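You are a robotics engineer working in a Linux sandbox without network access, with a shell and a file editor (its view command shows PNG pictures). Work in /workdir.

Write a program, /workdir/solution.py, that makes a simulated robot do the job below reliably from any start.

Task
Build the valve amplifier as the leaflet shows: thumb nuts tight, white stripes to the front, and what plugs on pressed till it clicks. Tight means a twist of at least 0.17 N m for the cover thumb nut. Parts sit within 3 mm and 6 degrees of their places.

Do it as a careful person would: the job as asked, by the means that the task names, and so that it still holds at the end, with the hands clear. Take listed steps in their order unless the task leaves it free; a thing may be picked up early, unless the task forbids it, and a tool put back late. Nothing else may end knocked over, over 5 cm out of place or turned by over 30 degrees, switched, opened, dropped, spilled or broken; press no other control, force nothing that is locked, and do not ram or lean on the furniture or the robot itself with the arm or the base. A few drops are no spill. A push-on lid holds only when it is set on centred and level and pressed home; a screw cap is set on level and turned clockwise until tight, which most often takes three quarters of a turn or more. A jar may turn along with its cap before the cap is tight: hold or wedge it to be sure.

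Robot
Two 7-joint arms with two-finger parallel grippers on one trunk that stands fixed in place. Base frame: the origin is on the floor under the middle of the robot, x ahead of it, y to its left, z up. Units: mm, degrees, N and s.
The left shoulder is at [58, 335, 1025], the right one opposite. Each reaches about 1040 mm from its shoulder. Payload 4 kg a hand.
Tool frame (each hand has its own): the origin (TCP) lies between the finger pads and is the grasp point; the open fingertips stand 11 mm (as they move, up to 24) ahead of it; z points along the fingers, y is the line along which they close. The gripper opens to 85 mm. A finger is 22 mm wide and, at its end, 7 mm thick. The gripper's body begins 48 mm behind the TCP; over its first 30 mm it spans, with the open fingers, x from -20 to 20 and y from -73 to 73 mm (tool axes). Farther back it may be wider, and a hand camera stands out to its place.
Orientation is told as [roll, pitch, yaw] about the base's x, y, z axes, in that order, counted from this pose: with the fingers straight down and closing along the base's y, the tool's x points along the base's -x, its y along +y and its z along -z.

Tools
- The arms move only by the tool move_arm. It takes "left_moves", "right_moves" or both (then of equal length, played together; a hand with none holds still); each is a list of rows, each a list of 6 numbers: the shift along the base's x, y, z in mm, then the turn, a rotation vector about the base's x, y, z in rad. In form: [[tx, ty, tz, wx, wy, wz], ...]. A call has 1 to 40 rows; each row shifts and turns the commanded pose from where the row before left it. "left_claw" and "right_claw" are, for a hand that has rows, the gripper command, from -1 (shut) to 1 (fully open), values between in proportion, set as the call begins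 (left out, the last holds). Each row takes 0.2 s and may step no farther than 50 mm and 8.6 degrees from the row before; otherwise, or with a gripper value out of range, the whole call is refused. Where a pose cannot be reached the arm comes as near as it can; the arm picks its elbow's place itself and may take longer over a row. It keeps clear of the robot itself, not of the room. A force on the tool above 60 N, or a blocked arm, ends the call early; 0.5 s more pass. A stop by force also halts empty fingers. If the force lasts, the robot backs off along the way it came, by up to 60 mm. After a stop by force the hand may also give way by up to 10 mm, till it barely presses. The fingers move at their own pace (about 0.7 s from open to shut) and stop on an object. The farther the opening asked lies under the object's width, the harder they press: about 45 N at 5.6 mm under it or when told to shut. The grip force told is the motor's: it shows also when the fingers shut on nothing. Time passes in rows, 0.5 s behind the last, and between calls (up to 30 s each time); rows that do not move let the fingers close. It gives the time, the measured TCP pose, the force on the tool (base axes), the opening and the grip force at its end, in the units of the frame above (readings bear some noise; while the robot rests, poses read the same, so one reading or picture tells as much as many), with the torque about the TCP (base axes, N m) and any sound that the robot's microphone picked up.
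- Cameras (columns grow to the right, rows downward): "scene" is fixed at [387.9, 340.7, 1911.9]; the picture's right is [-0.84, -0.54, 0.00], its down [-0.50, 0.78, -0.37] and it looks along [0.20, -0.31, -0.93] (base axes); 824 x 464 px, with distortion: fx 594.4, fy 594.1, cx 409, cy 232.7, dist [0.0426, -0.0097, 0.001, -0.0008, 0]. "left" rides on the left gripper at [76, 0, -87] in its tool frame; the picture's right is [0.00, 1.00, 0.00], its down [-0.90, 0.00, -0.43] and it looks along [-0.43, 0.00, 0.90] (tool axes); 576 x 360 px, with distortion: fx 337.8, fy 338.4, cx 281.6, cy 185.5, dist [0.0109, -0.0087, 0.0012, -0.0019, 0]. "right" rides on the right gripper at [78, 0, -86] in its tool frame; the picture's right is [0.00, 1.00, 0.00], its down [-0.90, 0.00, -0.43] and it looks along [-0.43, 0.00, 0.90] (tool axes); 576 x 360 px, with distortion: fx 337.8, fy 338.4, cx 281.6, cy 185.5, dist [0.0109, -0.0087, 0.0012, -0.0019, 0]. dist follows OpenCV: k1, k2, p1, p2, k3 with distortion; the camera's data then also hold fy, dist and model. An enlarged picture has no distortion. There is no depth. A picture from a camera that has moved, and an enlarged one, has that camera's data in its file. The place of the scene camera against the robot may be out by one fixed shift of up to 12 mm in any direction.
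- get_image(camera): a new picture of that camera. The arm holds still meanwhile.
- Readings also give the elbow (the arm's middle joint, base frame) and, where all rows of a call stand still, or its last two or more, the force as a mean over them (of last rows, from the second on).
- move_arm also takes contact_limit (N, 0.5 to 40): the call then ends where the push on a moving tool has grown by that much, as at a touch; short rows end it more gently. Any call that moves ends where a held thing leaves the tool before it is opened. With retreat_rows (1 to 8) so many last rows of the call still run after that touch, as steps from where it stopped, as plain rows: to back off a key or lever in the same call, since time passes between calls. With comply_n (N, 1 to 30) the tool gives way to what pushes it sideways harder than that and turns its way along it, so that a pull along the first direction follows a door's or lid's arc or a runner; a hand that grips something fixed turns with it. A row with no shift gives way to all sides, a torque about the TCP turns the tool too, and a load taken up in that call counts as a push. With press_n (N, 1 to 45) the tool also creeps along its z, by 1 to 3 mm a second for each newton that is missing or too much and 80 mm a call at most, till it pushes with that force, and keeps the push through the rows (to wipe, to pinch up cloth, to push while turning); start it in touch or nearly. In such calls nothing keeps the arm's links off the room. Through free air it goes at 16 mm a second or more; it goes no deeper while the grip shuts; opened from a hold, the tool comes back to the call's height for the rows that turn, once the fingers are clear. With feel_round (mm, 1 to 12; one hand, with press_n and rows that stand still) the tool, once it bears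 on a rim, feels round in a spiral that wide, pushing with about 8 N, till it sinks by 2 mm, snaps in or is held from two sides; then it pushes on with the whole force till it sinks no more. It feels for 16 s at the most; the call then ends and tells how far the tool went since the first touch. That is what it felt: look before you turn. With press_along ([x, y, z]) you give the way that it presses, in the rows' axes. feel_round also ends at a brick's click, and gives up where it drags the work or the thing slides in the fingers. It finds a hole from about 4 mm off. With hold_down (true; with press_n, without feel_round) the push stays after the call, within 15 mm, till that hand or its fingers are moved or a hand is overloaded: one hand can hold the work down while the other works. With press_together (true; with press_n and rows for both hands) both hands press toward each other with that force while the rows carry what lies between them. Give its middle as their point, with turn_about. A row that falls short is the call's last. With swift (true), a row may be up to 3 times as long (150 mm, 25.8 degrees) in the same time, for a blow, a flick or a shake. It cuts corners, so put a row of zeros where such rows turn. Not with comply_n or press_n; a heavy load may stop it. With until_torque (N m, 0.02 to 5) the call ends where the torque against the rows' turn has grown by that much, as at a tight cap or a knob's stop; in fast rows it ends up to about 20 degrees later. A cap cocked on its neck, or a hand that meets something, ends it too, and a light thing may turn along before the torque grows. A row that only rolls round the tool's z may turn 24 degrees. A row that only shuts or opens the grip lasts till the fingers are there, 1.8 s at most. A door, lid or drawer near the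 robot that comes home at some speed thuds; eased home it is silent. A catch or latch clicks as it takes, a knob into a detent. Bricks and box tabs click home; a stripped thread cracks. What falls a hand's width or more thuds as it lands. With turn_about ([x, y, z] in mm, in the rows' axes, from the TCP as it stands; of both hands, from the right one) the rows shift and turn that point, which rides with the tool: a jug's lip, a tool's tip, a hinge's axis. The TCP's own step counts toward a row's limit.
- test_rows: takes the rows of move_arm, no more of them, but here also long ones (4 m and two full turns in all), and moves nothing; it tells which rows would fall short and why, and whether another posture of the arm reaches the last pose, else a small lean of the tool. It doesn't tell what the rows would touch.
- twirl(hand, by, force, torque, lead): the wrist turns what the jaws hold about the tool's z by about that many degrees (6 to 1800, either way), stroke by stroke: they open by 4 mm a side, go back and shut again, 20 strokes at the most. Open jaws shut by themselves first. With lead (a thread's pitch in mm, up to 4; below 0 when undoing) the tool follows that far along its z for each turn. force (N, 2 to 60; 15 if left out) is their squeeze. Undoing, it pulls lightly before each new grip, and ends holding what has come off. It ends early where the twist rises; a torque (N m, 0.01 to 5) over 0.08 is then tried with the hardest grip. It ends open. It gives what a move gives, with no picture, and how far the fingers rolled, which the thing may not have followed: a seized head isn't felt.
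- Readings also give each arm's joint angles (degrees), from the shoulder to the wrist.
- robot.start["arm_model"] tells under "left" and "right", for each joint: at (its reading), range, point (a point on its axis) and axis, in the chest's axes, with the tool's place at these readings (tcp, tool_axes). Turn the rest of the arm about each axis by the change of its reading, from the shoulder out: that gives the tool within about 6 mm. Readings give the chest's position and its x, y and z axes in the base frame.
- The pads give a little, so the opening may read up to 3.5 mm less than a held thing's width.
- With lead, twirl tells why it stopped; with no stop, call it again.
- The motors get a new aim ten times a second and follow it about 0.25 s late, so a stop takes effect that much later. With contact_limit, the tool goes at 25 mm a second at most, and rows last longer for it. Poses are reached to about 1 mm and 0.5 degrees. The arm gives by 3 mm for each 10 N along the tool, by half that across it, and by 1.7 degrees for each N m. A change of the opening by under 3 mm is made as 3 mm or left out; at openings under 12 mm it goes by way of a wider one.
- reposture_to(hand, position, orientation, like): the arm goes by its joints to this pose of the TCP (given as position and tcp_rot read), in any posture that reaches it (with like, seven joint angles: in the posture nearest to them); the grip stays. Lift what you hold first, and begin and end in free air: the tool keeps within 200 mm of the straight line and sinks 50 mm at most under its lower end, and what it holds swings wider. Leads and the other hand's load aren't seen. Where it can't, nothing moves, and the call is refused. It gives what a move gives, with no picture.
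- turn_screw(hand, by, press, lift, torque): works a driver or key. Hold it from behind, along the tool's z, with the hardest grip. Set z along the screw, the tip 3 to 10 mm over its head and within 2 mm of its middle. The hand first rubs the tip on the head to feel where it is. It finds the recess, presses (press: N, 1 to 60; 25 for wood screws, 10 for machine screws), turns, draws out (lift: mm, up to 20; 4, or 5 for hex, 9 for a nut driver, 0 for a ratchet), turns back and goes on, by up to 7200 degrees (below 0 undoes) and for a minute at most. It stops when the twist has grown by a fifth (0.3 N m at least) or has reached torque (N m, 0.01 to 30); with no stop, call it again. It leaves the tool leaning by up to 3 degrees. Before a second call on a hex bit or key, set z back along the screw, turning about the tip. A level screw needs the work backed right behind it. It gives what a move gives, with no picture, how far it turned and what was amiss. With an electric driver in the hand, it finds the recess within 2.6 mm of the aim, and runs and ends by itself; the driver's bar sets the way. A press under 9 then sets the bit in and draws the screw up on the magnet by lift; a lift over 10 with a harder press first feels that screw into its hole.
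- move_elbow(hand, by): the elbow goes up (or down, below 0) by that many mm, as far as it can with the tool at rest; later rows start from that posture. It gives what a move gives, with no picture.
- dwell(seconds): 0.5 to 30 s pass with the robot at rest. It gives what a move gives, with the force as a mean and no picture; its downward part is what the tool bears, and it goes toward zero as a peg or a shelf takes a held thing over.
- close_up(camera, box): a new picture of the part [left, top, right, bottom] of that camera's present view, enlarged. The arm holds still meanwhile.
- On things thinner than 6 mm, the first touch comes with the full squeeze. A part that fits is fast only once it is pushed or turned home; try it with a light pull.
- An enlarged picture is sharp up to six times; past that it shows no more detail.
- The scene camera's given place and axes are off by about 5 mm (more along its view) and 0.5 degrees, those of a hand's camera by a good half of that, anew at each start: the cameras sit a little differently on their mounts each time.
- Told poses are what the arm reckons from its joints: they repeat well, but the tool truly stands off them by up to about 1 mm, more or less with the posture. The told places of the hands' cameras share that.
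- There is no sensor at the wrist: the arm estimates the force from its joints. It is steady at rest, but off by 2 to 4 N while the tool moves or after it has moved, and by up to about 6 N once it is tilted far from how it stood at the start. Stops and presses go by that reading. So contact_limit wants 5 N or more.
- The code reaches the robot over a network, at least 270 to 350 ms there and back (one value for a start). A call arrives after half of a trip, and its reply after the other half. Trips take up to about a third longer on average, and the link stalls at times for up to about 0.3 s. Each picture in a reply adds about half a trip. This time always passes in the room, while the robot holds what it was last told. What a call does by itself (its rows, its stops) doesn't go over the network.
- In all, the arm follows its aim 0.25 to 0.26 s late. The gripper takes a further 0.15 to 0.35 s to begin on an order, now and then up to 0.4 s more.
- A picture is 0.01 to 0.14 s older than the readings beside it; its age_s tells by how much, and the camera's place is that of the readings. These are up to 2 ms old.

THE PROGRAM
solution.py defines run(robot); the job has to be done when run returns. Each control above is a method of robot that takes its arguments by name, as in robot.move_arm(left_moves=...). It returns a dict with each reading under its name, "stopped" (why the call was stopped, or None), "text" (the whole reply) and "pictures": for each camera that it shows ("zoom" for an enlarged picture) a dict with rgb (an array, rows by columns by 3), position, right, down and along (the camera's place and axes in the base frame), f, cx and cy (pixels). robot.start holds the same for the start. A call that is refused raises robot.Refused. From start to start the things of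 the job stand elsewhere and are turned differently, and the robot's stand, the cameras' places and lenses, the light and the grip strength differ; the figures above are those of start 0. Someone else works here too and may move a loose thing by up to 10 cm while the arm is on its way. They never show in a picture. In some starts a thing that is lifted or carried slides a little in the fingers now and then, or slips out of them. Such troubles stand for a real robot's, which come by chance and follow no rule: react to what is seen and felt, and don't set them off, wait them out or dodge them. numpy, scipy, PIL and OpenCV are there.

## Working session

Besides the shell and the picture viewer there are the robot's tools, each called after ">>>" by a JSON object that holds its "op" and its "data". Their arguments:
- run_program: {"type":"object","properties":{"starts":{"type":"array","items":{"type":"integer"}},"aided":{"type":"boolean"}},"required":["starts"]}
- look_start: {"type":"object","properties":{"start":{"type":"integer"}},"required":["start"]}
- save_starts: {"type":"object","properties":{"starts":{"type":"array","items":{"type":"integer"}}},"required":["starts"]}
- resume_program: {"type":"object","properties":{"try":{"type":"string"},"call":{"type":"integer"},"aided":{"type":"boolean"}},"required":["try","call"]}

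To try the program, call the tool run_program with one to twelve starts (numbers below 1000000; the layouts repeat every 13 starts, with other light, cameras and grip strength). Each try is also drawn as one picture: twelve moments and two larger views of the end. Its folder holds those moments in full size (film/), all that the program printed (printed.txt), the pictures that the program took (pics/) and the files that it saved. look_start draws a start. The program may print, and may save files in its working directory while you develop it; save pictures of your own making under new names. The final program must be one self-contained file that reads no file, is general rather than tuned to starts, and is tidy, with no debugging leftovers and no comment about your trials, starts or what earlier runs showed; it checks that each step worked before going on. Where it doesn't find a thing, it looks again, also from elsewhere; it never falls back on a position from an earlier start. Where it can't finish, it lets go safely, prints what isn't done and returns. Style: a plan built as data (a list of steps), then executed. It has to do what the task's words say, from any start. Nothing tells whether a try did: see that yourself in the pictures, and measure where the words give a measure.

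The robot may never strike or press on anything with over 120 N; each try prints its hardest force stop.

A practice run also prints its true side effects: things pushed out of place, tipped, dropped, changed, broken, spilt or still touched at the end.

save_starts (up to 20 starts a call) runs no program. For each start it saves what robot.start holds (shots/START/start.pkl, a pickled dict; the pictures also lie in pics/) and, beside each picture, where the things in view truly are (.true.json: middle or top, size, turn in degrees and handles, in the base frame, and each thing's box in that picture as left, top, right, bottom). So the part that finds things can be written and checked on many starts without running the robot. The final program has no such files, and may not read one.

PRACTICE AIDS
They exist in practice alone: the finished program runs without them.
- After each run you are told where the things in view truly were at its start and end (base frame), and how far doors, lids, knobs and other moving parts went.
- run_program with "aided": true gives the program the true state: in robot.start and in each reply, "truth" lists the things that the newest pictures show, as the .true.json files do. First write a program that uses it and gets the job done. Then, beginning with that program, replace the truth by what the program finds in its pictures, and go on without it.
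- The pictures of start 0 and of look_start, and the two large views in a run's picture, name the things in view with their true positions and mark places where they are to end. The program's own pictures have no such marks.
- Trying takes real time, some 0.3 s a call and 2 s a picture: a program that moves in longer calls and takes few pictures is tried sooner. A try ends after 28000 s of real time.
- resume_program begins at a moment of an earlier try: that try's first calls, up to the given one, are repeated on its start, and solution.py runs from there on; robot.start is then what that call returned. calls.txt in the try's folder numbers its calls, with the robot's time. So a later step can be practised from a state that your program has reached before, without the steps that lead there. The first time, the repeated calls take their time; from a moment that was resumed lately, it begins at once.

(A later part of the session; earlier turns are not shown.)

```bash
cd /workdir && cat src/55_hand.py src/50_arm.py src/52_room.py
```

```text
# ---------------------------------------------------------------------------
# One hand: its readings, its moves and its camera
# ---------------------------------------------------------------------------

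class Trouble(Exception):
    """A step did not go as it should; it may be tried again."""


class Link:
    """The robot, with its newest readings, and whether something was heard to click home and not come off since."""

    def __init__(self, robot):
        self.robot, self.readings, self.clicked = robot, dict(robot.start), False

    def call(self, name, **arguments):
        try:
            reply = getattr(self.robot, name)(**arguments)
        except self.robot.Refused as refusal:
            raise Trouble(f"{name} was refused: {refusal}") from refusal
        self.readings.update(reply)
        heard = " ".join(line for line in reply["text"].splitlines() if line.startswith("heard"))
        for sound in re.findall("snap|click|pop", heard):
            self.clicked = sound != "pop"
        note(self, name, arguments, reply)  #DEV
        return reply


class Hand:
    SIGHT = unit([0, -0.19, 1])  # in the camera's frame: the middle of what it sees above the fingers

    def __init__(self, link, name):
        self.link, self.name = link, name
        start = link.robot.start
        self.side = 1 if name == "left" else -1
        self.arm = Kinematics(start["arm_model"][name], pose(np.transpose(start["chest axes"]), start["chest position"]))
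        self.lens = View(link.call("get_image", camera=name)["pictures"][name])
        self.told_mount = self.mount = inverse(self.pose) @ self.lens.told  # the camera in the tool frame
        self.balance = np.ones(3, np.float32)
        self.aim, self.parked = self.pose, False
        self.mishaps = []  # the poses at which it has run into trouble in this step
        self.retreat = np.array([380, 380 * self.side, 1300])

    def reading(self, what):
        return np.array(self.link.readings[f"{self.name}_{what}"], float)

    @property
    def pose(self):
        R = Rotation.from_euler("xyz", self.reading("tcp_rot"), degrees=True).as_matrix()
        return pose(R @ FINGERS_DOWN, self.reading("position"))

    @property
    def width(self):
        return float(self.reading("width"))

    @property
    def joints(self):
        return self.reading("joint angles")

    def follow(self, path, width=None, **options):
        """Moves through these poses, one a row; the fingers set out for the width as it begins."""
        if width is not None:
            options[f"{self.name}_claw"] = float(np.clip(width / 42.5 - 1, -1, 1))
        for first in range(0, len(path), 40):
            poses = [self.aim, *path[first:first + 40]]
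            rows = [np.r_[B[:3, 3] - A[:3, 3], rotvec(B[:3, :3] @ A[:3, :3].T)].tolist()
                    for A, B in zip(poses, poses[1:])]
            reply = self.link.call("move_arm", **{f"{self.name}_moves": rows}, **options)
            moved(self, poses, reply, options)  #DEV
            self.aim = self.pose if reply["stopped"] or "press_n" in options else poses[-1]
            if reply["stopped"]:
                break
        return reply

    def move(self, *goals, step=45.0, **options):
        """Moves in straight lines through the goals."""
        path = [T for A, B in zip((self.aim, *goals), goals) for T in blend(A, B, step=step)]
        return self.follow(path, **options)

    def creep(self, *goals):
        """Moves gently, and tells whether it got through. The force reading wavers, so a touch must come twice."""
        touched = all(self.move(*way, step=10, contact_limit=9)["stopped"] for way in (goals, goals[-1:]))
        return not self.off(goals[-1], 3.5 if touched else 6)

    def grip(self, width):
        return self.follow([self.aim], width=width)

    def push(self, force, **options):
        """Presses down with this force, which stays on."""
        return self.follow([self.aim] * 3, press_n=force, press_along=[0, 0, -1], **options)

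    def ease_off(self):
        """Takes off most of the push that the hand has on something below it."""
        if self.reading("force")[2] > 11:
            self.push(6)

    def rise(self, height):
        """Goes straight up, and tells whether it got there. A push that was still on leaves it short at first."""
        goal = raised(self.aim, height)
        for _ in range(2):
            stopped = self.move(goal, step=20)["stopped"]
            if stopped or not self.off(goal, 4):
                return not stopped
            self.aim = self.pose
        return False

    def off(self, goal, slack):
        return distance(self.pose, goal) > slack or angle_between(self.pose, goal) > 0.6 * slack

    def route(self, goal, terrain, load):
        """The rows to the goal, rolling whichever way the wrist can, with their ease and the last posture."""
        routes = []
        for long_way in (False, True):
            path = terrain.arch(self.aim, goal, load, long_way)
            joints, ease = self.arm.follow(self.joints, path)
            routes.append((path, ease, joints))
            if ease > 5:
                break
        return max(routes, key=lambda route: route[1])

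    def dread(self, poses):
        """A cost for each of these poses that is like one at which something has gone wrong."""
        return sum(6 * ((np.linalg.norm(poses[:, :2, 3] - T[:2, 3], axis=1) < 30)
                        & (np.einsum("kij,ij->k", poses[:, :3, :3], T[:3, :3]) > 2.75)) for T in self.mishaps)

    def strain(self, *goals):
        """A cost for the way to a goal and on to a second: for long rolls, changes of posture and joint stops."""
        cost, joints, here = 0.0, self.joints, self.aim
        for goal, posture_cost in zip(goals, (4, 25)):
            over = shift(70 * Z) @ goal
            for long_way in (False, True):
                reached, ease = self.arm.follow(joints, [*blend(here, over, long_way, 70, 15), goal, over])
                if ease > 5:
                    cost += 1.5 * long_way + max(15 - ease, 0) / 3
                    break
            else:
                postures, ease = self.arm.postures([over])
                cost, reached = cost + posture_cost, postures.reshape(-1, 7)[ease.argmax()]
            joints, here = reached, over
        return cost

    def travel(self, goal, terrain, load, width=None):
        """Goes through free air, by way of a change of posture if the goal asks for one."""
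        for slack in (3.5, 7):
            path, ease, _ = self.route(goal, terrain, load)
            if ease < 1:
                self.change_posture(goal, terrain, load)
                path = terrain.arch(self.aim, goal, load)
            stopped = self.follow(path, width)["stopped"]
            if stopped:
                raise Trouble(f"the {self.name} hand did not get through: {stopped}")
            if not self.off(goal, slack):
                return
            self.aim = self.pose
        raise Trouble(f"the {self.name} hand fell short")

    def change_posture(self, goal, terrain, load):
        """Draws back, and takes the posture from which the goal is easiest to reach."""
        postures, ease = self.arm.postures([goal])
        if ease.max() < 1:
            raise Trouble(f"a pose is out of the {self.name} hand's reach")
        before, after = (pose(T[:3, :3], self.retreat + 230 * T[:3, 2]) for T in (self.aim, goal))
        if self.aim[0, 3] > 520 or self.aim[2, 3] < 1000:
            self.follow(terrain.arch(self.aim, before, load))
        like, _ = self.arm.follow(postures.reshape(-1, 7)[ease.argmax()], terrain.arch(goal, after, load))
        rotation = Rotation.from_matrix(after[:3, :3] @ FINGERS_DOWN).as_euler("xyz", degrees=True)
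        self.link.call("reposture_to", hand=self.name, position=after[:3, 3].tolist(), orientation=rotation.tolist(),
                       like=np.clip(like, *self.arm.limits.T).tolist())
        self.aim = self.pose

    def facing(self, T, target, span):
        """The tool's pose, turned like T, from which the camera sees the target at this distance."""
        return shift(target - apply(T @ self.mount, span * self.SIGHT)) @ T

    def vantages(self, target, span, towards):
        """The poses from which the camera sees the target from this direction."""
        down = pose(FINGERS_DOWN)
        T = twist(np.r_[0, 0, 0, swing((down @ self.mount)[:3, :3] @ self.SIGHT, -towards)], np.zeros(3)) @ down
        return np.array([self.facing(turn(towards, roll) @ T, target, span) for roll in range(0, 360, 30)])

    def sees(self, point, span):
        """Whether a point is in the camera's view, above the fingers and within this distance."""
        x, y, z = apply(inverse(self.pose @ self.mount), point)
        return 0 < z < span and abs(x) < 0.7 * z and -0.45 * z < y < 0.35 * z

    def close_up(self, box):
        view = View(self.link.call("close_up", camera=self.name, box=box)["pictures"]["zoom"])
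        view.rgb, view.tool, view.width = view.rgb * self.balance, self.pose, self.width
        self.locate(view)
        keep(self, view)  #DEV
        return view

    def locate(self, view):
        """Places a view and the hand in it. The camera's told pose is steadier than the tool's."""
        tool = view.told @ inverse(self.told_mount)
        view.pose = tool @ self.mount
        view.hands = [Body(gripper(round(np.clip(view.width + 2, 0, 85))), tool)]

    def picture(self, points):
        """An enlarged picture that holds these points. Later moves start from where it shows the hand to be."""
        self.lens.pose = self.pose @ self.mount
        pixels, size = self.lens.project(points), self.lens.size
        half = size / 2 * np.clip((np.ptp(pixels, axis=0) / size).max(), 1 / 6, 1)
        middle = np.clip((pixels.min(0) + pixels.max(0)) / 2, half, size - half)
        view = self.close_up(np.round(np.r_[middle - half, middle + half]).astype(int).tolist())
        self.aim = view.hands[0].pose
        return view

    def panorama(self):
        """Two pictures that hold all that the camera sees above the fingers."""
        width, height = self.lens.size.tolist()
        return [self.close_up([int(left * width), 0, int((left + 0.69) * width), int(0.69 * height)]) for left in (0, 0.31)]

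    def calibrate(self, views):
        """Finds the camera's true place against the fingers, which must be half open, and its colour balance."""
        mounts = np.array([self.told_mount] + [inverse(view.tool) @ view.told for view in views])
        self.told_mount = pose(Rotation.from_matrix(mounts[:, :3, :3]).mean().as_matrix(), mounts[:, :3, 3].mean(0))
        self.balance = colour_balance(views)
        pads = pad_edges(self.width)
        view = self.picture(apply(self.pose, [(11, y, z) for y in (-44, 44) for z in (-22, 32)]))
        view.pose, view.hands = self.told_mount, []
        T = slide_to_edges([view], Body(pads, np.eye(4)), lattice((8, 8, 11), 1.5, self.told_mount[:3, :3]))
        fit = fit_edges([view], Body(pads, T), belief(4, 0.001), reaches=(1.5, 1, 0.5, 0.5), spacing=1)
        log('fingers', self.name, round(fit.support, 2), fit.pose[:3, 3], self.balance)  #DEV
        self.mount = inverse(fit.pose) @ self.told_mount if fit.support > 0.5 else self.told_mount
        for view in views:
            view.rgb = view.rgb * self.balance
            self.locate(view)


# ---------------------------------------------------------------------------
# The arms' kinematics
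# ---------------------------------------------------------------------------

FINGERS_DOWN = np.diag([-1.0, 1.0, -1.0])


def tool_pose(position, yaw=0.0, tilt=0.0):
    """Fingers down, then tilted so that the wrist comes over to the camera's side, then turned."""
    return shift(position) @ turn(Z, yaw) @ turn(Y, -tilt) @ pose(FINGERS_DOWN)


def swing(a, b):
    """The rotation vector of the shortest turn from one direction to another."""
    axis = np.cross(a, b)
    return unit(axis) * np.arctan2(np.linalg.norm(axis), a @ b)


def blend(A, B, long_way=False, step=45.0, step_angle=8.2):
    """Evenly spaced poses from A (left out) to B: the z axis swings over while the tool rolls about it."""
    over = swing(A[:3, 2], B[:3, 2])
    roll = np.radians(heading((cv2.Rodrigues(over)[0] @ A[:3, :3]).T @ B[:3, 0]))
    roll -= np.copysign(2 * np.pi, roll) * long_way
    degrees = np.degrees(np.hypot(np.linalg.norm(over), roll))
    count = max(1, int(np.ceil(max(distance(A, B) / step, degrees / step_angle))))
    return [pose(cv2.Rodrigues(s * over)[0] @ A[:3, :3] @ cv2.Rodrigues(s * roll * Z)[0],
                 A[:3, 3] + s * (B[:3, 3] - A[:3, 3])) for s in np.arange(1, count + 1) / count]


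def euler_zyz(R):
    """Both sets of z-y-z angles (degrees) of these rotations, along a new first axis."""
    a = np.stack([np.arctan2(R[..., 1, 2], R[..., 0, 2]), np.arccos(np.clip(R[..., 2, 2], -1, 1)),
                  np.arctan2(R[..., 2, 1], -R[..., 2, 0])], -1)
    return np.degrees(np.stack([a, a * [1, -1, 1] + [np.pi, 0, np.pi]]))


class Kinematics:
    """A seven-joint arm: ball shoulder, elbow, ball wrist."""

    def __init__(self, model, chest):
        self.points, self.axes = apply(chest, model["point"]), np.array(model["axis"]) @ chest[:3, :3].T
        self.tool = chest @ pose(np.transpose(model["tool_axes"]), model["tcp"])
        for i in reversed(range(7)):  # undo the joints, which leaves the arm stretched upward
            back = turn(self.axes[i], -model["at"][i], self.points[i])
            self.points[i + 1:] = apply(back, self.points[i + 1:])
            self.axes[i + 1:] = self.axes[i + 1:] @ back[:3, :3].T
            self.tool = back @ self.tool
        self.signs = np.sign(self.axes.sum(1))
        self.limits = np.array(model["range"], float)
        self.shoulder = self.points[1]
        self.upper, self.fore, self.hand = np.diff([*self.points[[1, 3, 5], 2], self.tool[2, 3]])

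    def forward(self, q):
        """The tool's pose, the Jacobian (mm and rad per rad) and the elbow at these joint angles."""
        T, points, axes = np.eye(4), np.zeros((7, 3)), np.zeros((7, 3))
        for i in range(7):
            points[i], axes[i] = apply(T, self.points[i]), T[:3, :3] @ self.axes[i]
            T = T @ turn(self.axes[i], q[i], self.points[i])
        T = T @ self.tool
        return T, np.vstack([np.cross(axes, T[:3, 3] - points).T, axes.T]), points[3]

    def ease(self, q, elbow):
        """How far (degrees) a posture is from joint stops, a straight elbow or wrist, and the table."""
        stops = np.minimum(q - self.limits[:, 0], self.limits[:, 1] - q).min(-1)
        return np.minimum.reduce([stops, q[..., 3] - 12, np.abs(q[..., 5]) - 4, (elbow[..., 2] - 1020) / 5])

    def follow(self, q, path):
        """The joint angles at the end of a path that is followed with the least motion, and the least ease."""
        q, least = np.array(q, float), np.inf
        weights = np.r_[1, 1, 1, 300, 300, 300]
        for goal in path:
            for _ in range(6):
                T, J, elbow = self.forward(q)
                error = weights * np.r_[goal[:3, 3] - T[:3, 3], rotvec(goal[:3, :3] @ T[:3, :3].T)]
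                if np.linalg.norm(error) < 1.5:
                    break
                J = J * weights[:, None]
                q += np.degrees(J.T @ np.linalg.solve(J @ J.T + 100 * np.eye(6), error))
            else:
                return q, -90.0
            least = min(least, self.ease(q, elbow))
        return q, least

    def postures(self, goals):
        """For each goal: joint angles for a range of elbow places and both wrist flips, and their ease."""
        goals = np.asarray(goals)
        to_wrist = goals[:, :3, 3] - self.hand * goals[:, :3, 2] - self.shoulder
        span = np.linalg.norm(to_wrist, axis=1)[:, None, None]
        line = unit(to_wrist)[:, None]
        side = unit(np.cross(Z, line))
        swivel = np.radians(np.arange(-84, 85, 12))[:, None]
        out = np.cross(line, side) * np.cos(swivel) + side * np.sin(swivel)
        cosine = np.clip((span ** 2 + self.upper ** 2 - self.fore ** 2) / (2 * span * self.upper), -1, 1)
        upper = line * cosine + out * np.sqrt(1 - cosine ** 2)
        fore = unit(to_wrist[:, None] - self.upper * upper)
        hinge = np.cross(out, line)
        frame = [np.stack([np.cross(hinge, link), hinge, link], -1) for link in (upper, fore)]
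        bend = np.degrees(np.arccos(np.clip(np.sum(upper * fore, -1), -1, 1)))[..., None]
        wrist = euler_zyz(frame[1].swapaxes(-1, -2) @ (goals[:, :3, :3] @ self.tool[:3, :3].T)[:, None])
        trunk = np.concatenate([euler_zyz(frame[0])[0], bend], -1)
        q = wrap(np.concatenate([np.stack([trunk, trunk]), wrist], -1) * self.signs)
        return q, self.ease(q, np.stack([self.shoulder + self.upper * upper] * 2))


# ---------------------------------------------------------------------------
# Free room: a height map of what stands on the table, and paths over it
# ---------------------------------------------------------------------------

CELL = 2.0
MAP_CORNER = np.array([300.0, -760.0])
MAP_SIZE = np.array([400, 760])
MAP_PLACES = MAP_CORNER + CELL * np.stack(np.indices(MAP_SIZE), -1)


def cells(points):
    index = np.clip(np.rint((points[..., :2] - MAP_CORNER) / CELL), 0, MAP_SIZE - 1).astype(np.intp)
    return index[..., 0], index[..., 1]


def disc(radius):
    reach = int(radius / CELL)
    return (np.hypot(*(np.indices((2 * reach + 1,) * 2) - reach)) <= radius / CELL).astype(np.uint8)


class Terrain:
    def __init__(self, ground, bodies=()):
        self.ground, self.maps = ground, {}
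        self.things = np.zeros(MAP_SIZE, np.float32)
        for body in bodies:
            points = apply(body.pose, body.shape.skin(1.3)[0])
            np.maximum.at(self.things, cells(points), points[:, 2].astype(np.float32))

    def grown(self, margin):
        if margin not in self.maps:
            self.maps[margin] = np.maximum(cv2.dilate(self.things, disc(margin)) + 0.6 * margin, self.ground + 1)
        return self.maps[margin]

    def depth(self, points, margin):
        """How far each point reaches into the ground, or into the margin around things."""
        return np.maximum(self.grown(margin)[cells(points)] - points[..., 2], 0)

    def headroom(self, poses, load):
        """How far each pose has to rise to take the load well over everything."""
        return self.depth(carried(poses, load) - 8 * Z, 12).max(1)

    def arch(self, A, B, load, long_way=False):
        """Rows from A to B in an arch that takes the load over everything."""
        line = np.array([A, *blend(A, B, long_way, step=8, step_angle=2.5)])
        floor = line[:, 2, 3] + self.headroom(line, load)
        floor[1:-1] = np.maximum(floor[1:-1], ndimage.maximum_filter1d(floor * (floor > line[:, 2, 3]), 5)[1:-1])
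        line[:, 2, 3] = upper_hull(floor)
        corners = [[A, line[0]], line, [line[-1], B]]
        return [T for leg in corners if len(leg) > 2 or distance(*leg) > 1 or leg is line for T in thin_out(leg)]


def upper_hull(heights):
    """The lowest curve over these heights that has no dip."""
    index = np.arange(len(heights))
    corners = [0]
    while corners[-1] < index[-1]:
        last = corners[-1]
        corners.append(last + 1 + int(np.argmax((heights[last + 1:] - heights[last]) / (index[last + 1:] - last))))
    return np.interp(index, corners, heights[corners])


def thin_out(line):
    """As few rows as follow this dense line of poses."""
    dense = [line[0]] + [T for A, B in zip(line, line[1:]) for T in blend(A, B, step=8, step_angle=1.4)]
    rows, last = [], dense[0]
    for here, after in zip(dense[1:], dense[2:]):
        if distance(last, after) > 47 or angle_between(last, after) > 8.4:
            rows.append(last := here)
    return rows + [dense[-1]]
```

```bash
cd /workdir && cat src/57_plan.py src/54_look.py src/90_dev.py
```

```text
# ---------------------------------------------------------------------------
# Planning: with which hand and grasp, and by way of which resting places
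# ---------------------------------------------------------------------------

AZIMUTHS = np.array([turn(Z, yaw) for yaw in range(0, 360, 15)])
TILTS = (0, 10, 20, 30, 38, 45, 52, 60, 75, 90, 105, 120, 135, 150, 165, 180)
MARGINS = {1.5: 12.0, 3: 5.0, 5: 1.5, 9: 0.0}  # free room around the hand, and what it costs to have no more
MOVE_COST = 10.0
HALF_OPEN = 40


@dataclass(eq=False)
class Holds:
    """Ways to hold a thing: the tool's pose in its frame, its width between the fingers, and a cost."""
    poses: np.ndarray
    widths: np.ndarray
    costs: np.ndarray


def fingers_at(height, depth, tilt, width):
    """The tool's pose with the middle of its fingertips at this height, and this far past a thing's axis."""
    return tool_pose((depth * np.sign(tilt), 0, height), 0, tilt) @ shift(0, 0, -fingertip(width))


@functools.lru_cache(maxsize=None)
def holds_of(kind):
    """The holds across a part's axis that have a good line of contact and keep the rest of the hand off it."""
    shape, found = kind.shape.plain, []
    axis = np.outer(np.arange(shape.low[2], shape.high[2], 0.5) + 0.25, Z)
    radii = 5000 - shape.trace(5000 * Y, unit(axis - 5000 * Y))[0]
    length, lowest = shape.high[2], 2.5 + (0 if kind.plug else shape.low[2])
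    for tilt in sorted({sign * tilt for tilt in TILTS for sign in (1, -1)} - {-180}):
        sine, cosine = np.abs([np.sin(np.radians(tilt)), np.cos(np.radians(tilt))])
        deepest = min(12 * sine, kind.radius - 1.7 - 11 * cosine)  # a lying thing has the ground behind it
        depths = [deepest, deepest - 2.2, deepest - 4.4] if sine > 0.45 else [6 * sine]
        for depth, height in itertools.product(depths, np.arange(lowest, length, 6.0 if length > 30 else 2.0)):
            spots = apply(inverse(fingers_at(height, depth, tilt, 0) @ shift(0, 0, fingertip(0))), axis)
            inset = np.minimum(11 - np.abs(spots[:, 0]), 19 - np.abs(spots[:, 2] + 19))
            covered = radii * (inset > 0.5)
            width, touching = round(2 * covered.max()), covered > covered.max() - 0.7
            contact, T = 0.5 * touching.sum(), fingers_at(height, depth, tilt, width)
            bare_pins = kind.plug and width < 1.6 * kind.radius
            if width > 5 and not bare_pins and contact >= min(0.28 * length, 12) and inset[touching].max() > 2.2:
                if shape.gap(apply(T, gripper_points(width + 3))).min() > -0.2:
                    shallow = max(5 - inset[touching].max(), 0)
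                    found.append((T, width, 5 * (1 - min(contact / min(length, 22), 1)) + shallow + 4 * (width < 10)))
    return Holds(*map(np.array, zip(*found)))


def opening_for(width, margin):
    return int(width + 2 * min(margin + 1, 8))


@functools.lru_cache(maxsize=None)
def closing_points(width, opening):
    """Points on the hand as it closes from an opening to a width."""
    closed = gripper_points(width)
    return np.vstack([gripper_points(opening), closed[closed[:, 2] > fingertip(width) - 4]])


def margins(tools, widths, terrain):
    """The free room around the hand at each of these poses; 0 where there is too little."""
    free = np.zeros(len(tools))
    for width in np.unique(widths):
        left = np.flatnonzero(widths == width)
        for margin in MARGINS:
            points = closing_points(int(width), opening_for(width, margin))
            for some in (points[::9], points):
                left = left[~terrain.depth(carried(tools[left], some), margin).any(1)]
            free[left] = margin
    return free


@dataclass(eq=False)
class Place:
    """Where a thing is or may go: its pose, and what takes it there (the chassis, a ring, or just the ground)."""
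    pose: np.ndarray
    holder: Body = None
    entry: float = 0.0
    gate: float = 5.0
    home: float = 0.0

    def __post_init__(self):
        self.holder_was = self.holder and self.holder.pose

    def now(self, T):
        """A pose that was planned here, taken along to where the holder has since been seen."""
        return self.holder.pose @ inverse(self.holder_was) @ T if self.holder else T


class Access:
    """What it costs to hold a thing at a place, by hand, hold and azimuth."""

    def __init__(self, hands, kind, holds, place, terrain, steepest=61):
        self.place, self.frame = place, place.pose
        if 45 < lean(place.pose) < 135 and kind.shape is not COVER:  # a round thing on its side: begin with level jaws
            self.frame = place.pose @ turn(Z, heading(place.pose[2, :2]))
        self.tools = shift(place.home * Z) @ self.frame @ AZIMUTHS @ holds.poses[:, None]
        tilt = np.degrees(np.arccos(np.clip(-self.tools[..., 2, 2], -1, 1)))
        slope = np.degrees(np.arcsin(np.minimum(np.abs(self.tools[..., 2, 1]), 1)))
        across = np.abs(self.tools[..., :3, 1] @ place.pose[:3, :2]).max(-1)
        hold, azimuth = np.nonzero((tilt < steepest) & (slope < 25) & ((across > 0.999) | (kind.shape is not COVER)))
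        self.margins = np.zeros(tilt.shape)
        self.margins[hold, azimuth] = margins(self.tools[hold, azimuth], holds.widths[hold], terrain)
        free = self.margins > 0
        camera = np.degrees(np.arccos(np.clip(self.tools[..., 2, :3] @ unit(hands[0].mount[:3, 3]), -1, 1)))
        cost = np.interp(self.margins, list(MARGINS), list(MARGINS.values())) + holds.costs[:, None] / 2
        cost += (tilt / 25) ** 2 + (slope / 12) ** 2 + (np.maximum(camera - 62, 0) / 12) ** 2
        self.costs = np.full((len(hands), *tilt.shape), np.inf)
        for costs, hand in zip(self.costs, hands) if free.any() else ():
            ease = hand.arm.postures(shift(50 * Z) @ self.tools[free])[1].max((0, 2))
            costs[free] = np.where(ease > 8, cost[free] + np.maximum(28 - ease, 0) / 4 + hand.dread(self.tools[free]), np.inf)
        self.least = self.costs.min(2)

    def step_cost(self, other):
        return (self.least + other.least).min() + MOVE_COST


@dataclass(eq=False)
class Move:
    """One pick and place."""
    cost: float
    thing: Thing
    hand: Hand
    grasp: np.ndarray  # the tool's pose in the thing's frame
    width: int
    margin: float  # free room at the pick
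    place: Place
    goal: np.ndarray  # the thing's pose there


NO_MOVE = Move(np.inf, *[None] * 7)


class Planner:
    def __init__(self, scene, hands):
        self.scene, self.hands = scene, hands

    def roomy_spots(self, radius, terrain):
        """The points of the mat that have the most room around them."""
        scene, spots = self.scene, []
        bare = (terrain.things == 0) & (scene.off_mat < 25)
        room = np.minimum(CELL * ndimage.distance_transform_edt(bare), 75) * (scene.off_mat < -radius)
        merit = (room > radius + 6) * (room - 0.04 * np.linalg.norm(MAP_PLACES - [550, 0], axis=2) + 100)
        while merit.max() > 0 and len(spots) < 6:
            spots.append(np.r_[MAP_PLACES.reshape(-1, 2)[merit.argmax()], scene.ground.max()])
            merit[np.linalg.norm(MAP_PLACES - spots[-1][:2], axis=2) < 110] = 0
        return spots

    def resting_places(self, thing, terrain):
        """The places where a thing can stand (a plug only in an empty ring), and those where it can lie."""
        scene, kind = self.scene, thing.kind
        holders = [other for other in scene.things if other.shape is (RING if kind.plug else FUSE_STAND)]
        others = [other for other in scene.things if other is not thing and other.kind.seats and other.upright]
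        upright = [Place(holder.pose @ kind.standing(), holder, -kind.shape.low[2]) for holder in holders
                   if kind.shape.low[2] < 0 and all(distance(holder.pose, other.pose) > 30 for other in others)]
        spots = self.roomy_spots(kind.shape.radius, terrain)
        upright += [Place(shift(spot)) for spot in spots if kind.shape.low[2] == 0]
        return upright, [Place(shift(spot) @ kind.lying(yaw)) for spot in spots[:3] for yaw in range(0, 360, 90)]

    def best_move(self, thing, holds, source, target, period):
        """The cheapest move between two accesses, with the arm's whole way tried out. It may cost no end."""
        turns = 15 * np.subtract.outer(*[np.arange(len(AZIMUTHS))] * 2)
        costs = source.costs[..., None] + target.costs[:, :, None] + np.where(turns % period, np.inf, 0)
        for hand, cost in zip(self.hands, costs):
            to_pick = np.einsum("haij,ij->ha", source.tools[..., :3, :3], hand.aim[:3, :3])[..., None]
            to_place = np.einsum("haij,hbij->hab", source.tools[..., :3, :3], target.tools[..., :3, :3])
            cost += sum(np.arccos(np.clip((trace_ - 1) / 2, -1, 1)) for trace_ in (to_pick, to_place)) / 2 + hand.parked
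        best = NO_MOVE
        for _ in range(10):
            number, hold, pick, put = np.unravel_index(costs.argmin(), costs.shape)
            cost, hand = costs[number, hold, pick, put], self.hands[number]
            if cost >= best.cost:
                break
            near = [np.arange(i - 1, i + 2) % len(AZIMUTHS) for i in (pick, put)]
            costs[number][np.ix_(np.arange(len(holds.poses)), *near)] += 4
            costs[number, hold, pick, put] = np.inf
            tools = source.tools[hold, pick], target.tools[hold, put]
            cost += hand.strain(*tools)
            if cost < best.cost:
                grasp = inverse(thing.pose) @ tools[0]
                goal = shift(-target.place.home * Z) @ tools[1] @ inverse(grasp)
                best = Move(cost, thing, hand, grasp, int(holds.widths[hold]), source.margins[hold, pick], target.place, goal)
        return best

    def clearing_move(self, thing):
        """A move that takes a neighbour out of the way of a thing that can hardly be gripped."""
        def difficulty(absent, moved=()):
            terrain = self.scene.terrain(thing, *absent, extra=moved)
            return Access(self.hands, thing.kind, holds_of(thing.kind), Place(thing.pose), terrain).least.min()

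        near = sorted((other for other in self.scene.things if other.kind.seats and not other.mounted and other is not thing),
                      key=lambda other: np.linalg.norm(other.middle - thing.middle))[:5]
        enough = min(difficulty(near) + 6, difficulty([]) - 3)
        for other in reversed(list(near)):
            if difficulty([one for one in near if one is not other]) < enough:
                near.remove(other)
        if difficulty(near) >= enough:
            return NO_MOVE
        moves = (self.next_move(other, None, lambda T: difficulty(near, [Body(other.shape, T)]) < enough + 2) for other in near)
        return min(moves, key=lambda move: move.cost, default=NO_MOVE)

    def next_move(self, thing, seat, allowed=lambda T: True):
        """The first move of the cheapest way by which a thing gets to a seat, or (with no seat) just aside."""
        kind, holds, terrain = thing.kind, holds_of(thing.kind), self.scene.terrain(thing)

        def access(place, steepest=61):
            return Access(self.hands, kind, holds, place, terrain, steepest)

        def onward(start, ways):
            return min((start.step_cost(rest) + cost for rest, cost in ways.items()), default=np.inf)

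        source, best = access(Place(thing.pose)), NO_MOVE
        if source.least.min() == np.inf:
            return best
        ends = {access(seat, 41 if kind.striped else 61): 0} if seat else {}
        if seat and (thing.upright or not kind.striped):
            best = self.best_move(thing, holds, source, *ends, kind.period if thing.read else 15)
        if best.cost < 22:
            return best
        upright, lying = ([place for place in places if allowed(place.pose)] for places in self.resting_places(thing, terrain))
        ways = {rest: onward(rest, ends) if seat else 0 for rest in map(access, upright)}
        if min(onward(source, ways) - 20, best.cost) > 28:
            after = ways if kind.striped else ways | ends
            ways = ways | {rest: onward(rest, after) if seat else 25 for rest in map(access, lying)}
        if thing.upright:
            ways = {rest: cost for rest, cost in ways.items() if distance(rest.place.pose, thing.pose) > 30}
        for rest in sorted(ways, key=lambda rest: source.step_cost(rest) + ways[rest])[:3]:
            if source.step_cost(rest) + ways[rest] < best.cost + MOVE_COST:
                move = self.best_move(thing, holds, source, rest, 15)
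                best = min(best, replace(move, cost=move.cost + ways[rest]), key=lambda move: move.cost)
        return best

    def way_down(self, hand, thing, grasp, width):
        """The resting place on which the hand can best set down what it holds, and the thing's pose there."""
        terrain = self.scene.terrain(thing)
        holds = Holds(grasp[None], np.array([width]), np.zeros(1))
        options = [(access.costs[0, 0, k] + 10 * (lean(place.pose) > 45) + angle_between(hand.aim, tool) / 30, place, tool)
                   for places in self.resting_places(thing, terrain) for place in places
                   for access in [Access([hand], thing.kind, holds, place, terrain)] for k, tool in enumerate(access.tools[0])]
        cost, place, tool = min(options, key=lambda option: option[0], default=(np.inf, None, None))
        return (place, tool @ inverse(grasp)) if cost < np.inf else None

    def strokes(self, nut, seat):
        """How to turn a nut in long strokes: the hand, its pose on the nut at no yaw, the first yaw, and the sweep."""
        terrain, options = self.scene.terrain(nut), []
        for hand, tilt in itertools.product(self.hands, (0, -8, -15, -22, -30, -38)):
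            sine = np.sin(np.radians(-tilt))
            hold = fingers_at(2 + 11 * sine, 13 * sine, tilt, 24)
            middle = heading(hand.arm.shoulder - seat[:3, 3])
            tools = np.array([shift(seat[:3, 3]) @ turn(Z, middle + yaw) @ hold for yaw in range(-150, 151, 10)])
            free = ~terrain.depth(carried(tools, closing_points(24, HALF_OPEN)), 3).any(1)
            postures, ease = hand.arm.postures([raised(tools[15], 40)])
            ease = ease.ravel() - np.abs(postures.reshape(-1, 7)[:, 6]) / 10
            ends = []
            for way in (range(15, -1, -1), range(15, 31)):
                joints, reached = postures.reshape(-1, 7)[ease.argmax()], 15
                for index in way:
                    joints, least = hand.arm.follow(joints, [tools[index]])
                    if least < 16 or not free[index]:
                        break
                    reached = index
                ends.append(10 * (reached - 15))
            options.append((ends[1] - ends[0] + tilt, hand, hold, middle + ends[1], ends[1] - ends[0]))
        best = max(options, key=lambda option: option[0])
        if best[4] < 30:
            raise Trouble("a thumb nut is out of reach")
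        return best[1:]


# ---------------------------------------------------------------------------
# Looking closely at things that are known
# ---------------------------------------------------------------------------

def around(point, radius):
    return point + radius * np.vstack([np.eye(3), -np.eye(3)])


def in_sight(view, points, bodies):
    """Which of these points the view holds, with none of the bodies in front of them."""
    nearest = trace([*bodies, *view.hands], view.eye, unit(points - view.eye))[0]
    return view.shows(view.project(points)) & (nearest > np.linalg.norm(points - view.eye, axis=1) - 1.5)


def sighting(view, body, others):
    """The share of a body's near side that shows, and how much more its colours are its own than the backdrop's."""
    points, normals, materials, areas = body.shape.skin(max(2.5, body.shape.radius / 9))
    points, normals = apply(body.pose, points), normals @ body.pose[:3, :3].T
    rays = unit(points - view.eye)
    weight = areas * np.maximum(-np.sum(rays * normals, 1), 0)
    shown = weight * in_sight(view, points, [body, *others])
    odds, index = likelihoods(view.sample(view.project(points))), np.arange(len(points))
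    gains = np.clip(odds[materials, index] - odds[np.maximum(trace(others, view.eye, rays)[1], 0), index], -DOUBT[materials], 5)
    return shown.sum() / weight.sum(), shown @ gains / max(shown.sum(), 1e-6)


def shows_well(view, body, others, share):
    steep = unit(view.eye - body.middle)[2] > STEEP_ENOUGH
    return steep and view.holds(body) and sighting(view, body, others)[0] > share


def find_stripe(view, shape, T, others):
    """The pose, turned about its axis till the stripe lies where the view shows it; None if it shows none."""
    low, high = map(np.array, shape.marks[-1][:2])
    on_top = high[2] - low[2] < 1
    line = np.linspace(low, high, 12)[1:-1] * [0, 1, 1]
    yaws = np.arange(0, 360, 1.5)
    poses = np.array([T @ turn(Z, yaw) for yaw in yaws])
    points = carried(poses, line).astype(float)
    to_eye = unit(view.eye - points[:, 0])
    across, facing, along = np.einsum("ki,kij->jk", to_eye, poses[:, :3, :3] * [1, -1, 1])
    square_on = along > 0.4 if on_top else facing > np.maximum(0.2, 0.7 * np.abs(across))
    shown = ((along if on_top else facing) > 0.1)[:, None] & in_sight(view, points.reshape(-1, 3), [Body(shape, T), *others]).reshape(len(yaws), -1)
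    lanes = [view.sample(view.project(carried(poses, line + x * X))).min(-1)
             for x in (-high[0] - 1.1, -high[0] / 2, high[0] / 2, high[0] + 1.1)]
    contrast = np.minimum(lanes[1], lanes[2]) - np.maximum(lanes[0], lanes[3])
    scores = np.sum(contrast * shown, 1) / np.maximum(shown.sum(1), 5)
    log('stripe', round(scores.max()), square_on[scores.argmax()], shown[scores.argmax()].sum(), np.sort(scores[np.abs(wrap(yaws - yaws[scores.argmax()])) > 20])[-1].round())  #DEV
    if scores.max() < 30 or not square_on[scores.argmax()]:
        return None
    offsets = wrap(yaws - yaws[scores.argmax()])
    weights = np.maximum(scores - scores.max() / 2, 0) * (np.abs(offsets) < 12)
    T = poses[scores.argmax()] @ turn(Z, weights @ offsets / weights.sum())
    return fit_edges([view], Body(shape, T), belief(0.3, (0.3, 0.3, 2), T[:3, :3]), others, (0.8, 0.5), 1.0).pose


def read_stripe(view, thing, others):
    """Turns a thing to its stripe if the view shows that. A knob shows by it which of its ends is the top."""
    for T in [thing.pose] + [thing.overturned] * (not thing.kind.plug):
        T = find_stripe(view, thing.kind.shape, T, others)
        if T is not None:
            thing.pose, thing.stripe_seen = T, True
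            return True
    return False


def review(scene, views, target=None):
    """Refits the loose things that these views show well, and seeks those that are lacking. Gives those seen."""
    confirmed, doubted = [], {}
    for thing in [thing for thing in scene.things if not thing.mounted]:
        others, sought = scene.bodies(thing), thing is target
        showing = [view for view in views if shows_well(view, thing, others, 0.35 if sought else 0.7)]
        if showing:
            fit = scene.fit(thing, showing, 7.5 if sought else 3)
            in_place, likeness = (max(sighting(view, Body(thing.shape, T), others)[1] for view in showing) for T in (thing.pose, fit.pose))
            log('review', sought, thing.kind.name, round(lean(fit.pose)), thing.middle, apply(fit.pose, thing.shape.middle) - thing.middle, round(fit.support, 2), fit.count, round(likeness, 1), round(in_place, 1))  #DEV
            close = distance(fit.pose, thing.pose) < 3
            needed = 0.45 if sought and close and likeness > 1 else 0.62 if likeness > 0.5 else 0.8 if close else np.inf
            if fit.support > needed and fit.count > 8 + 10 * (not close):
                thing.pose = fit.pose
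                confirmed.append(thing)
            elif thing.kind.seats and (sought or in_place < -0.5 and fit.support < 0.55):
                doubted[thing] = in_place
    scene.things = [thing for thing in scene.things if thing not in doubted]
    found = []
    if any(scene.lacking(kind) for kind in KINDS.values() if kind.seats):
        known = len(scene.things)
        scene.search([Evidence(view) for view in views])
        found = scene.things[known:]
        log('searched', [(t.kind.name, t.middle.round(), round(lean(t.pose))) for t in found])  #DEV
    for thing, likeness in doubted.items():
        again = next((new for new in found if new.kind is thing.kind and new in scene.things and thing.lies_like(new)), None)
        if again:
            thing.pose = shift(again.middle - thing.middle) @ thing.pose
            scene.things[scene.things.index(again)] = thing
            confirmed.append(thing)
        elif likeness > 1 and thing is not target and scene.lacking(thing.kind) > 0 and not scene.clashes(thing):
            scene.things.append(thing)
    return confirmed + found


def squared(kind, grasp):
    """The grasp once the fingers have closed, which centres the thing and lays its sides flat on the pads."""
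    T = inverse(grasp)
    jaws = T[1, :3]
    flat = np.eye(3)[np.abs(jaws).argmax()] * np.sign(jaws[np.abs(jaws).argmax()]) if kind.shape is COVER else jaws * [1, 1, 0]
    pivot = apply(T, kind.shape.middle)
    T = twist(np.r_[0, -pivot[1], 0, swing(T[:3, :3] @ unit(flat), Y)], pivot) @ T
    return inverse(T)


def fit_held(view, thing, others):
    """The fit of a thing between the fingers. It may have slid down the pads, or turned between them."""
    tool = view.hands[0].pose
    jaws, pads = tool[:3, 1], apply(tool, 12 * Z)
    up = unit(Z - jaws * jaws[2])
    axes = np.c_[np.cross(jaws, up), jaws, up]
    still = fit_edges([view], thing, belief(0.7, (0.7, 1.2, 1.5), axes), others, (1.5, 1, 0.6), 1.5)
    motions = [shift(-slide * up) @ turn(jaws, angle, pads) for slide in range(13) for angle in range(-15, 16, 3)]
    T = slide_to_edges([view], thing, motions, others)
    slid = fit_edges([view], Body(thing.shape, T), belief((0.7, 0.7, 1.5), (0.7, 2, 1.5), axes), others, (1.5, 1, 0.6), 1.5)
    colours = [np.prod(sighting(view, Body(thing.shape, fit.pose), others)) for fit in (still, slid)]
    log('held', *[x for f, c in zip((still, slid), colours) for x in (round(f.support, 2), f.count, round(c, 2), motion(thing.pose, f.pose, thing.middle).reshape(2, 3) @ axes * [[1], [57.3]])])  #DEV
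    better = slid.count > 1.1 * still.count + 3 and slid.support > still.support + 0.06 and colours[1] > colours[0] + 0.03
    return slid if better else still


def follow_chassis(view, scene, extra=()):
    """Refits the chassis close to where it is thought to be. Tells whether the view leaves no doubt that it is there."""
    others = [body for body in scene.bodies() if body is not scene.chassis] + list(extra)
    level = raised(scene.chassis.pose, scene.ground.max() + PLATE_HEIGHT - scene.chassis.pose[2, 3])
    fit = fit_edges([view], Body(CHASSIS, level), belief((3, 3, 0.8), (0.01, 0.01, 0.7)), others, (4, 2, 1, 0.6), 3.0)
    log('chassis', round(fit.support, 2), fit.count, motion(scene.chassis.pose, fit.pose, scene.chassis.middle) * [1, 1, 1, 57, 57, 57])  #DEV
    if fit.support > 0.45 and fit.count > 30:
        scene.move_chassis(fit.pose)
    return fit.support > 0.35


# DEV ONLY
import os, pickle, time, traceback
np.set_printoptions(precision=1, suppress=True, linewidth=400)
DEV = dict(job=None, calls=0, views=0, t=0.0, cpu=time.process_time(), file=None, only=None, t0=time.time(), limit=7000)
def log(*a):
    line = f"[{DEV['calls']} v{DEV['views']} {DEV['t']:.0f}s] " + ' '.join(str(x).replace('\n', '') for x in a)
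    if DEV['job'] is None: print(line); return
    if DEV['file'] is None: DEV['file'] = open('log.txt', 'w')
    DEV['file'].write(line + '\n'); DEV['file'].flush()
def note(link, name, arguments, reply):
    DEV['calls'] += 1; DEV['t'] = reply.get('time', DEV['t'])
    if time.time() - DEV['t0'] > DEV['limit']: log('OUT OF TIME'); raise SystemExit
    if 'truth' in reply: DEV['truth'] = reply['truth']
    heard = [l for l in reply['text'].splitlines() if l.startswith('heard')]
    if reply.get('stopped') or heard or name == 'reposture_to' or 'press_n' in arguments:
        n = 'left' if 'left_moves' in arguments or arguments.get('hand') == 'left' else 'right'
        extra = [l for l in reply['text'].splitlines() if not l.startswith(('left', 'right', 'time', 'chest', 'truth', 'heard', 'stop'))]
        log('  call', name, {k: v for k, v in arguments.items() if 'moves' not in k and k not in ('like', 'position', 'orientation')}, str(reply.get('stopped'))[:110], heard, reply.get(n + '_force'), reply.get(n + '_width'), str(extra)[:200])
def moved(h, poses, reply, options):
    extra = [l for l in reply['text'].splitlines() if not l.startswith(('left_', 'right_', 'time', 'chest', 'truth', 'heard', 'stop', 'left joints', 'right joints'))]
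    log('    mv', h.name[0], len(poses) - 1, {k[-5:]: round(v, 2) if isinstance(v, float) else v for k, v in options.items()}, 'at', h.pose[:3, 3], 'err', h.pose[:3, 3] - poses[-1][:3, 3], round(angle_between(h.pose, poses[-1]), 1),
        'F', h.reading('force'), 'Mz', h.reading('wrist_torque')[2], 'w', h.width, 'q', h.joints.round().astype(int), str(extra)[:200] if extra else '')
def freeze(job):
    S = job.scene
    tup = lambda t: (t.kind.name, t.pose, t.mounted, t.read)
    return dict(hands=[(h.told_mount, h.mount, h.balance, h.aim, h.parked) for h in job.hands], chassis=S and S.chassis.pose, things=S and [tup(t) for t in S.things],
                load=job.load and (tup(job.load.thing), job.load.grasp, job.load.width))
def keep(hand, view):
    DEV['views'] += 1
    job = DEV['job']
    if job is None: return
    os.makedirs('v', exist_ok=True)
    pickle.dump(dict(call=DEV['calls'], hand=hand.name, jpg=cv2.imencode('.webp', np.clip(view.rgb, 0, 255).astype('u1'), [cv2.IMWRITE_WEBP_QUALITY, 96])[1], told=view.told, pose=view.pose, f=view.f, centre=view.centre,
                     tool=view.hands[0].pose, width=view.width, truth=DEV.get('truth'), **freeze(job)), open(f"v/{DEV['views']}.pkl", 'wb'))
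def checkpoint(job, plan):
    log('== done; next:', plan[0].name if plan else None, 'cpu', round(time.process_time() - DEV['cpu']), 'real', round(time.time() - DEV['t0']))
    S = job.scene
    if not os.path.exists('scene.pkl'):
        pickle.dump(({k: v for k, v in S.__dict__.items() if isinstance(v, np.ndarray)}, S.mat.shape.boxes, S.mat.pose, S.table.shape.boxes, S.table.pose), open('scene.pkl', 'wb'))
    pickle.dump(dict(left=len(plan), **freeze(job)), open(f"cp{DEV['calls']}.pkl", 'wb'))
def thaw(folder, state):
    S = Scene.__new__(Scene); arrays, mb, mp, tb, tp = pickle.load(open(folder + '/scene.pkl', 'rb')); S.__dict__.update(arrays)
    S.mat, S.table, S.chassis = Body(Shape(boxes=mb), mp), Body(Shape(boxes=tb), tp), Body(CHASSIS, state['chassis'])
    S.things = [Thing(KINDS[n].shape.plain, T, KINDS[n], m, read) for n, T, m, read in state['things']]
    return S
def begin(job, plan):
    DEV['job'] = job
    import builtins
    plain = builtins.print
    globals()['print'] = lambda *a: (log('PRINT', *a), plain(*a) if not str(a[0]).startswith('done') else None)
    cfg = eval(open('/workdir/cfg.txt').read()); cfg = cfg.get(int(os.getcwd().split('start')[-1]), cfg)
    if cfg.get('resume') and job.link.robot.start['time'] > 1:
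        folder, call = cfg['resume']; state = pickle.load(open(f'{folder}/cp{call}.pkl', 'rb'))
        job.scene = thaw(folder, state); job.planner = Planner(job.scene, job.hands); DEV['calls'] += call
        for h, x in zip(job.hands, state['hands']): h.told_mount, h.mount, h.balance, h.aim, h.parked = x
        plan = plan[len(plan) - state['left']:]
    if cfg.get('only'): plan = [s for s in plan if s.name.startswith('find') or any(k in s.name for k in cfg['only'])]
    DEV['limit'] = cfg.get('limit', 7000)
    for s in plan: s.tries = min(s.tries, cfg.get('tries', 99))
    if cfg.get('steps'): plan = plan[:cfg['steps']]
    return plan
```

```bash
cd /workdir && cat t30.py both.sh ed.py && sed -n '/^class Thing/,/^class Scene/p' src/53_find.py
```

```text
from t18 import *
class FakeHand(Hand):
    def __init__(s,name,start):
        s.name=name; s.side=1 if name=='left' else -1
        s.arm=Kinematics(start['arm_model'][name],pose(np.transpose(start["chest axes"]), start["chest position"]))
        s.aim=tool_pose((400,500*s.side,1080),180,-10); s.parked=False; s.mishaps=[]; s.mount=shift(77,0,-87)
        q,e=s.arm.postures([s.aim]); q=q.reshape(-1,7); e=e.ravel()-abs(q[:,6])/3; s.q=q[e.argmax()]
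    @property
    def joints(s): return s.q
def scene(L):
    f=f'data/scene{L}.pkl'
    import os
    if not os.path.exists(f):
        VV,V,ch,tr=aligned(L); S=Scene([Evidence(v) for v in V],ch)
        pickle.dump({k:v for k,v in S.__dict__.items() if isinstance(v,np.ndarray)},open(f,'wb'))
    S=Scene.__new__(Scene); S.__dict__.update(pickle.load(open(f,'rb')))
    F=pickle.load(open(f'data/found{L}.pkl','rb')); S.chassis=Body(CHASSIS,F[-1][1])
    S.things=[Thing(KINDS[m].shape.plain,T,KINDS[m]) for m,T in F[:-1]]
    return S
def tl(T): return f"{np.degrees(np.arccos(min(1,-T[2,2]))):.0f}"
if __name__=='__main__':
  st=pickle.load(open('shots/1/start.pkl','rb')); H=[FakeHand(n,st) for n in ('left','right')]
  t=time.time(); print({k.name:len(holds_of(k).poses) for k in KINDS.values() if k.seats},time.time()-t)
  for L in map(int,sys.argv[1:]):
    S=scene(L); P=Planner(S,H); rng=np.random.default_rng(L); out=[]; t0=time.time()
    for t in S.things:
        if t.upright and t.kind.period==360:
            t.shape=t.kind.shape; t.pose=t.pose@turn(Z,(rng.uniform(-40,40) if t.kind.plug else rng.uniform(0,360))-90-heading(t.pose[:3,0]))
    for k in KINDS.values():
        for seat in k.seats:
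            place=Place(S.chassis.pose@seat,S.chassis,k.entry,k.gate,k.home)
            for _ in range(6):
                c=sorted([t for t in S.things if t.kind is k and not t.mounted],key=lambda t:not t.upright)
                for t in c:
                    m=P.next_move(t,place)
                    if m.cost<np.inf and m.margin>2: break
                    m2=P.clearing_move(t)
                    if m2.cost<np.inf: m=m2; t=m.thing; out.append('CLEAR'); break
                    if m.cost<np.inf: break
                else: out.append(f'**{k.name} FAIL at {t.middle.round()}**'); t.mounted=True; t.pose=place.pose; break
                (m.cost>18 or m.margin<5) and out.append(f"{t.kind.name[:3]}{'' if m.place is place else '>'+str(m.goal[:2,3].round())+('L' if lean(m.goal)>45 else '')}:{m.hand.name[0]}{m.cost:.0f}({tl(t.pose@m.grasp)}/{tl(m.goal@m.grasp)} m{m.margin:.0f})")
                t.pose=m.goal; t.shape=t.kind.shape if t.upright else t.kind.shape.plain
                if m.place is place: t.mounted=True; break
    print(L,round(time.time()-t0),' '.join(out),flush=True)
#!/bin/bash
export OMP_NUM_THREADS=1; cd /workdir
python3 $1 0 1 2 3 4 5 6 > /tmp/a.txt 2>&1 & python3 $1 7 8 9 10 11 12 > /tmp/b.txt 2>&1; wait; cat /tmp/a.txt /tmp/b.txt
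def sub(f,a,b,n=1):
    import glob
    f=glob.glob(f'/workdir/src/{f}*')[0]
    s=open(f).read(); assert s.count(a)>=1,(f,a); assert n==0 or s.count(a)==n,(f,a,s.count(a)); open(f,'w').write(s.replace(a,b))
def between(f,a,b,new):
    import glob
    f=glob.glob(f'/workdir/src/{f}*')[0]
    s=open(f).read(); i=s.index(a); j=s.index(b,i); open(f,'w').write(s[:i]+new+s[j:])
class Thing(Body):
    """A loose or mounted thing. Its shape has no stripe, so that only a reading of the stripe turns it about its axis."""
    kind: Kind = None
    mounted: bool = False
    stripe_seen: bool = False

    @property
    def upright(self):
        return lean(self.pose) < 35

    @property
    def lying(self):
        return 35 <= lean(self.pose) < 145

    @property
    def read(self):
        return self.stripe_seen or not self.kind.striped

    @property
    def overturned(self):
        """Its pose if its ends were the other way round."""
        return self.pose @ turn(X, 180, self.shape.middle)

    def lies_like(self, other):
        return np.linalg.norm(self.middle - other.middle) < 4 and self.pose[:3, 2] @ other.pose[:3, 2] > 0.99


class Scene:
```

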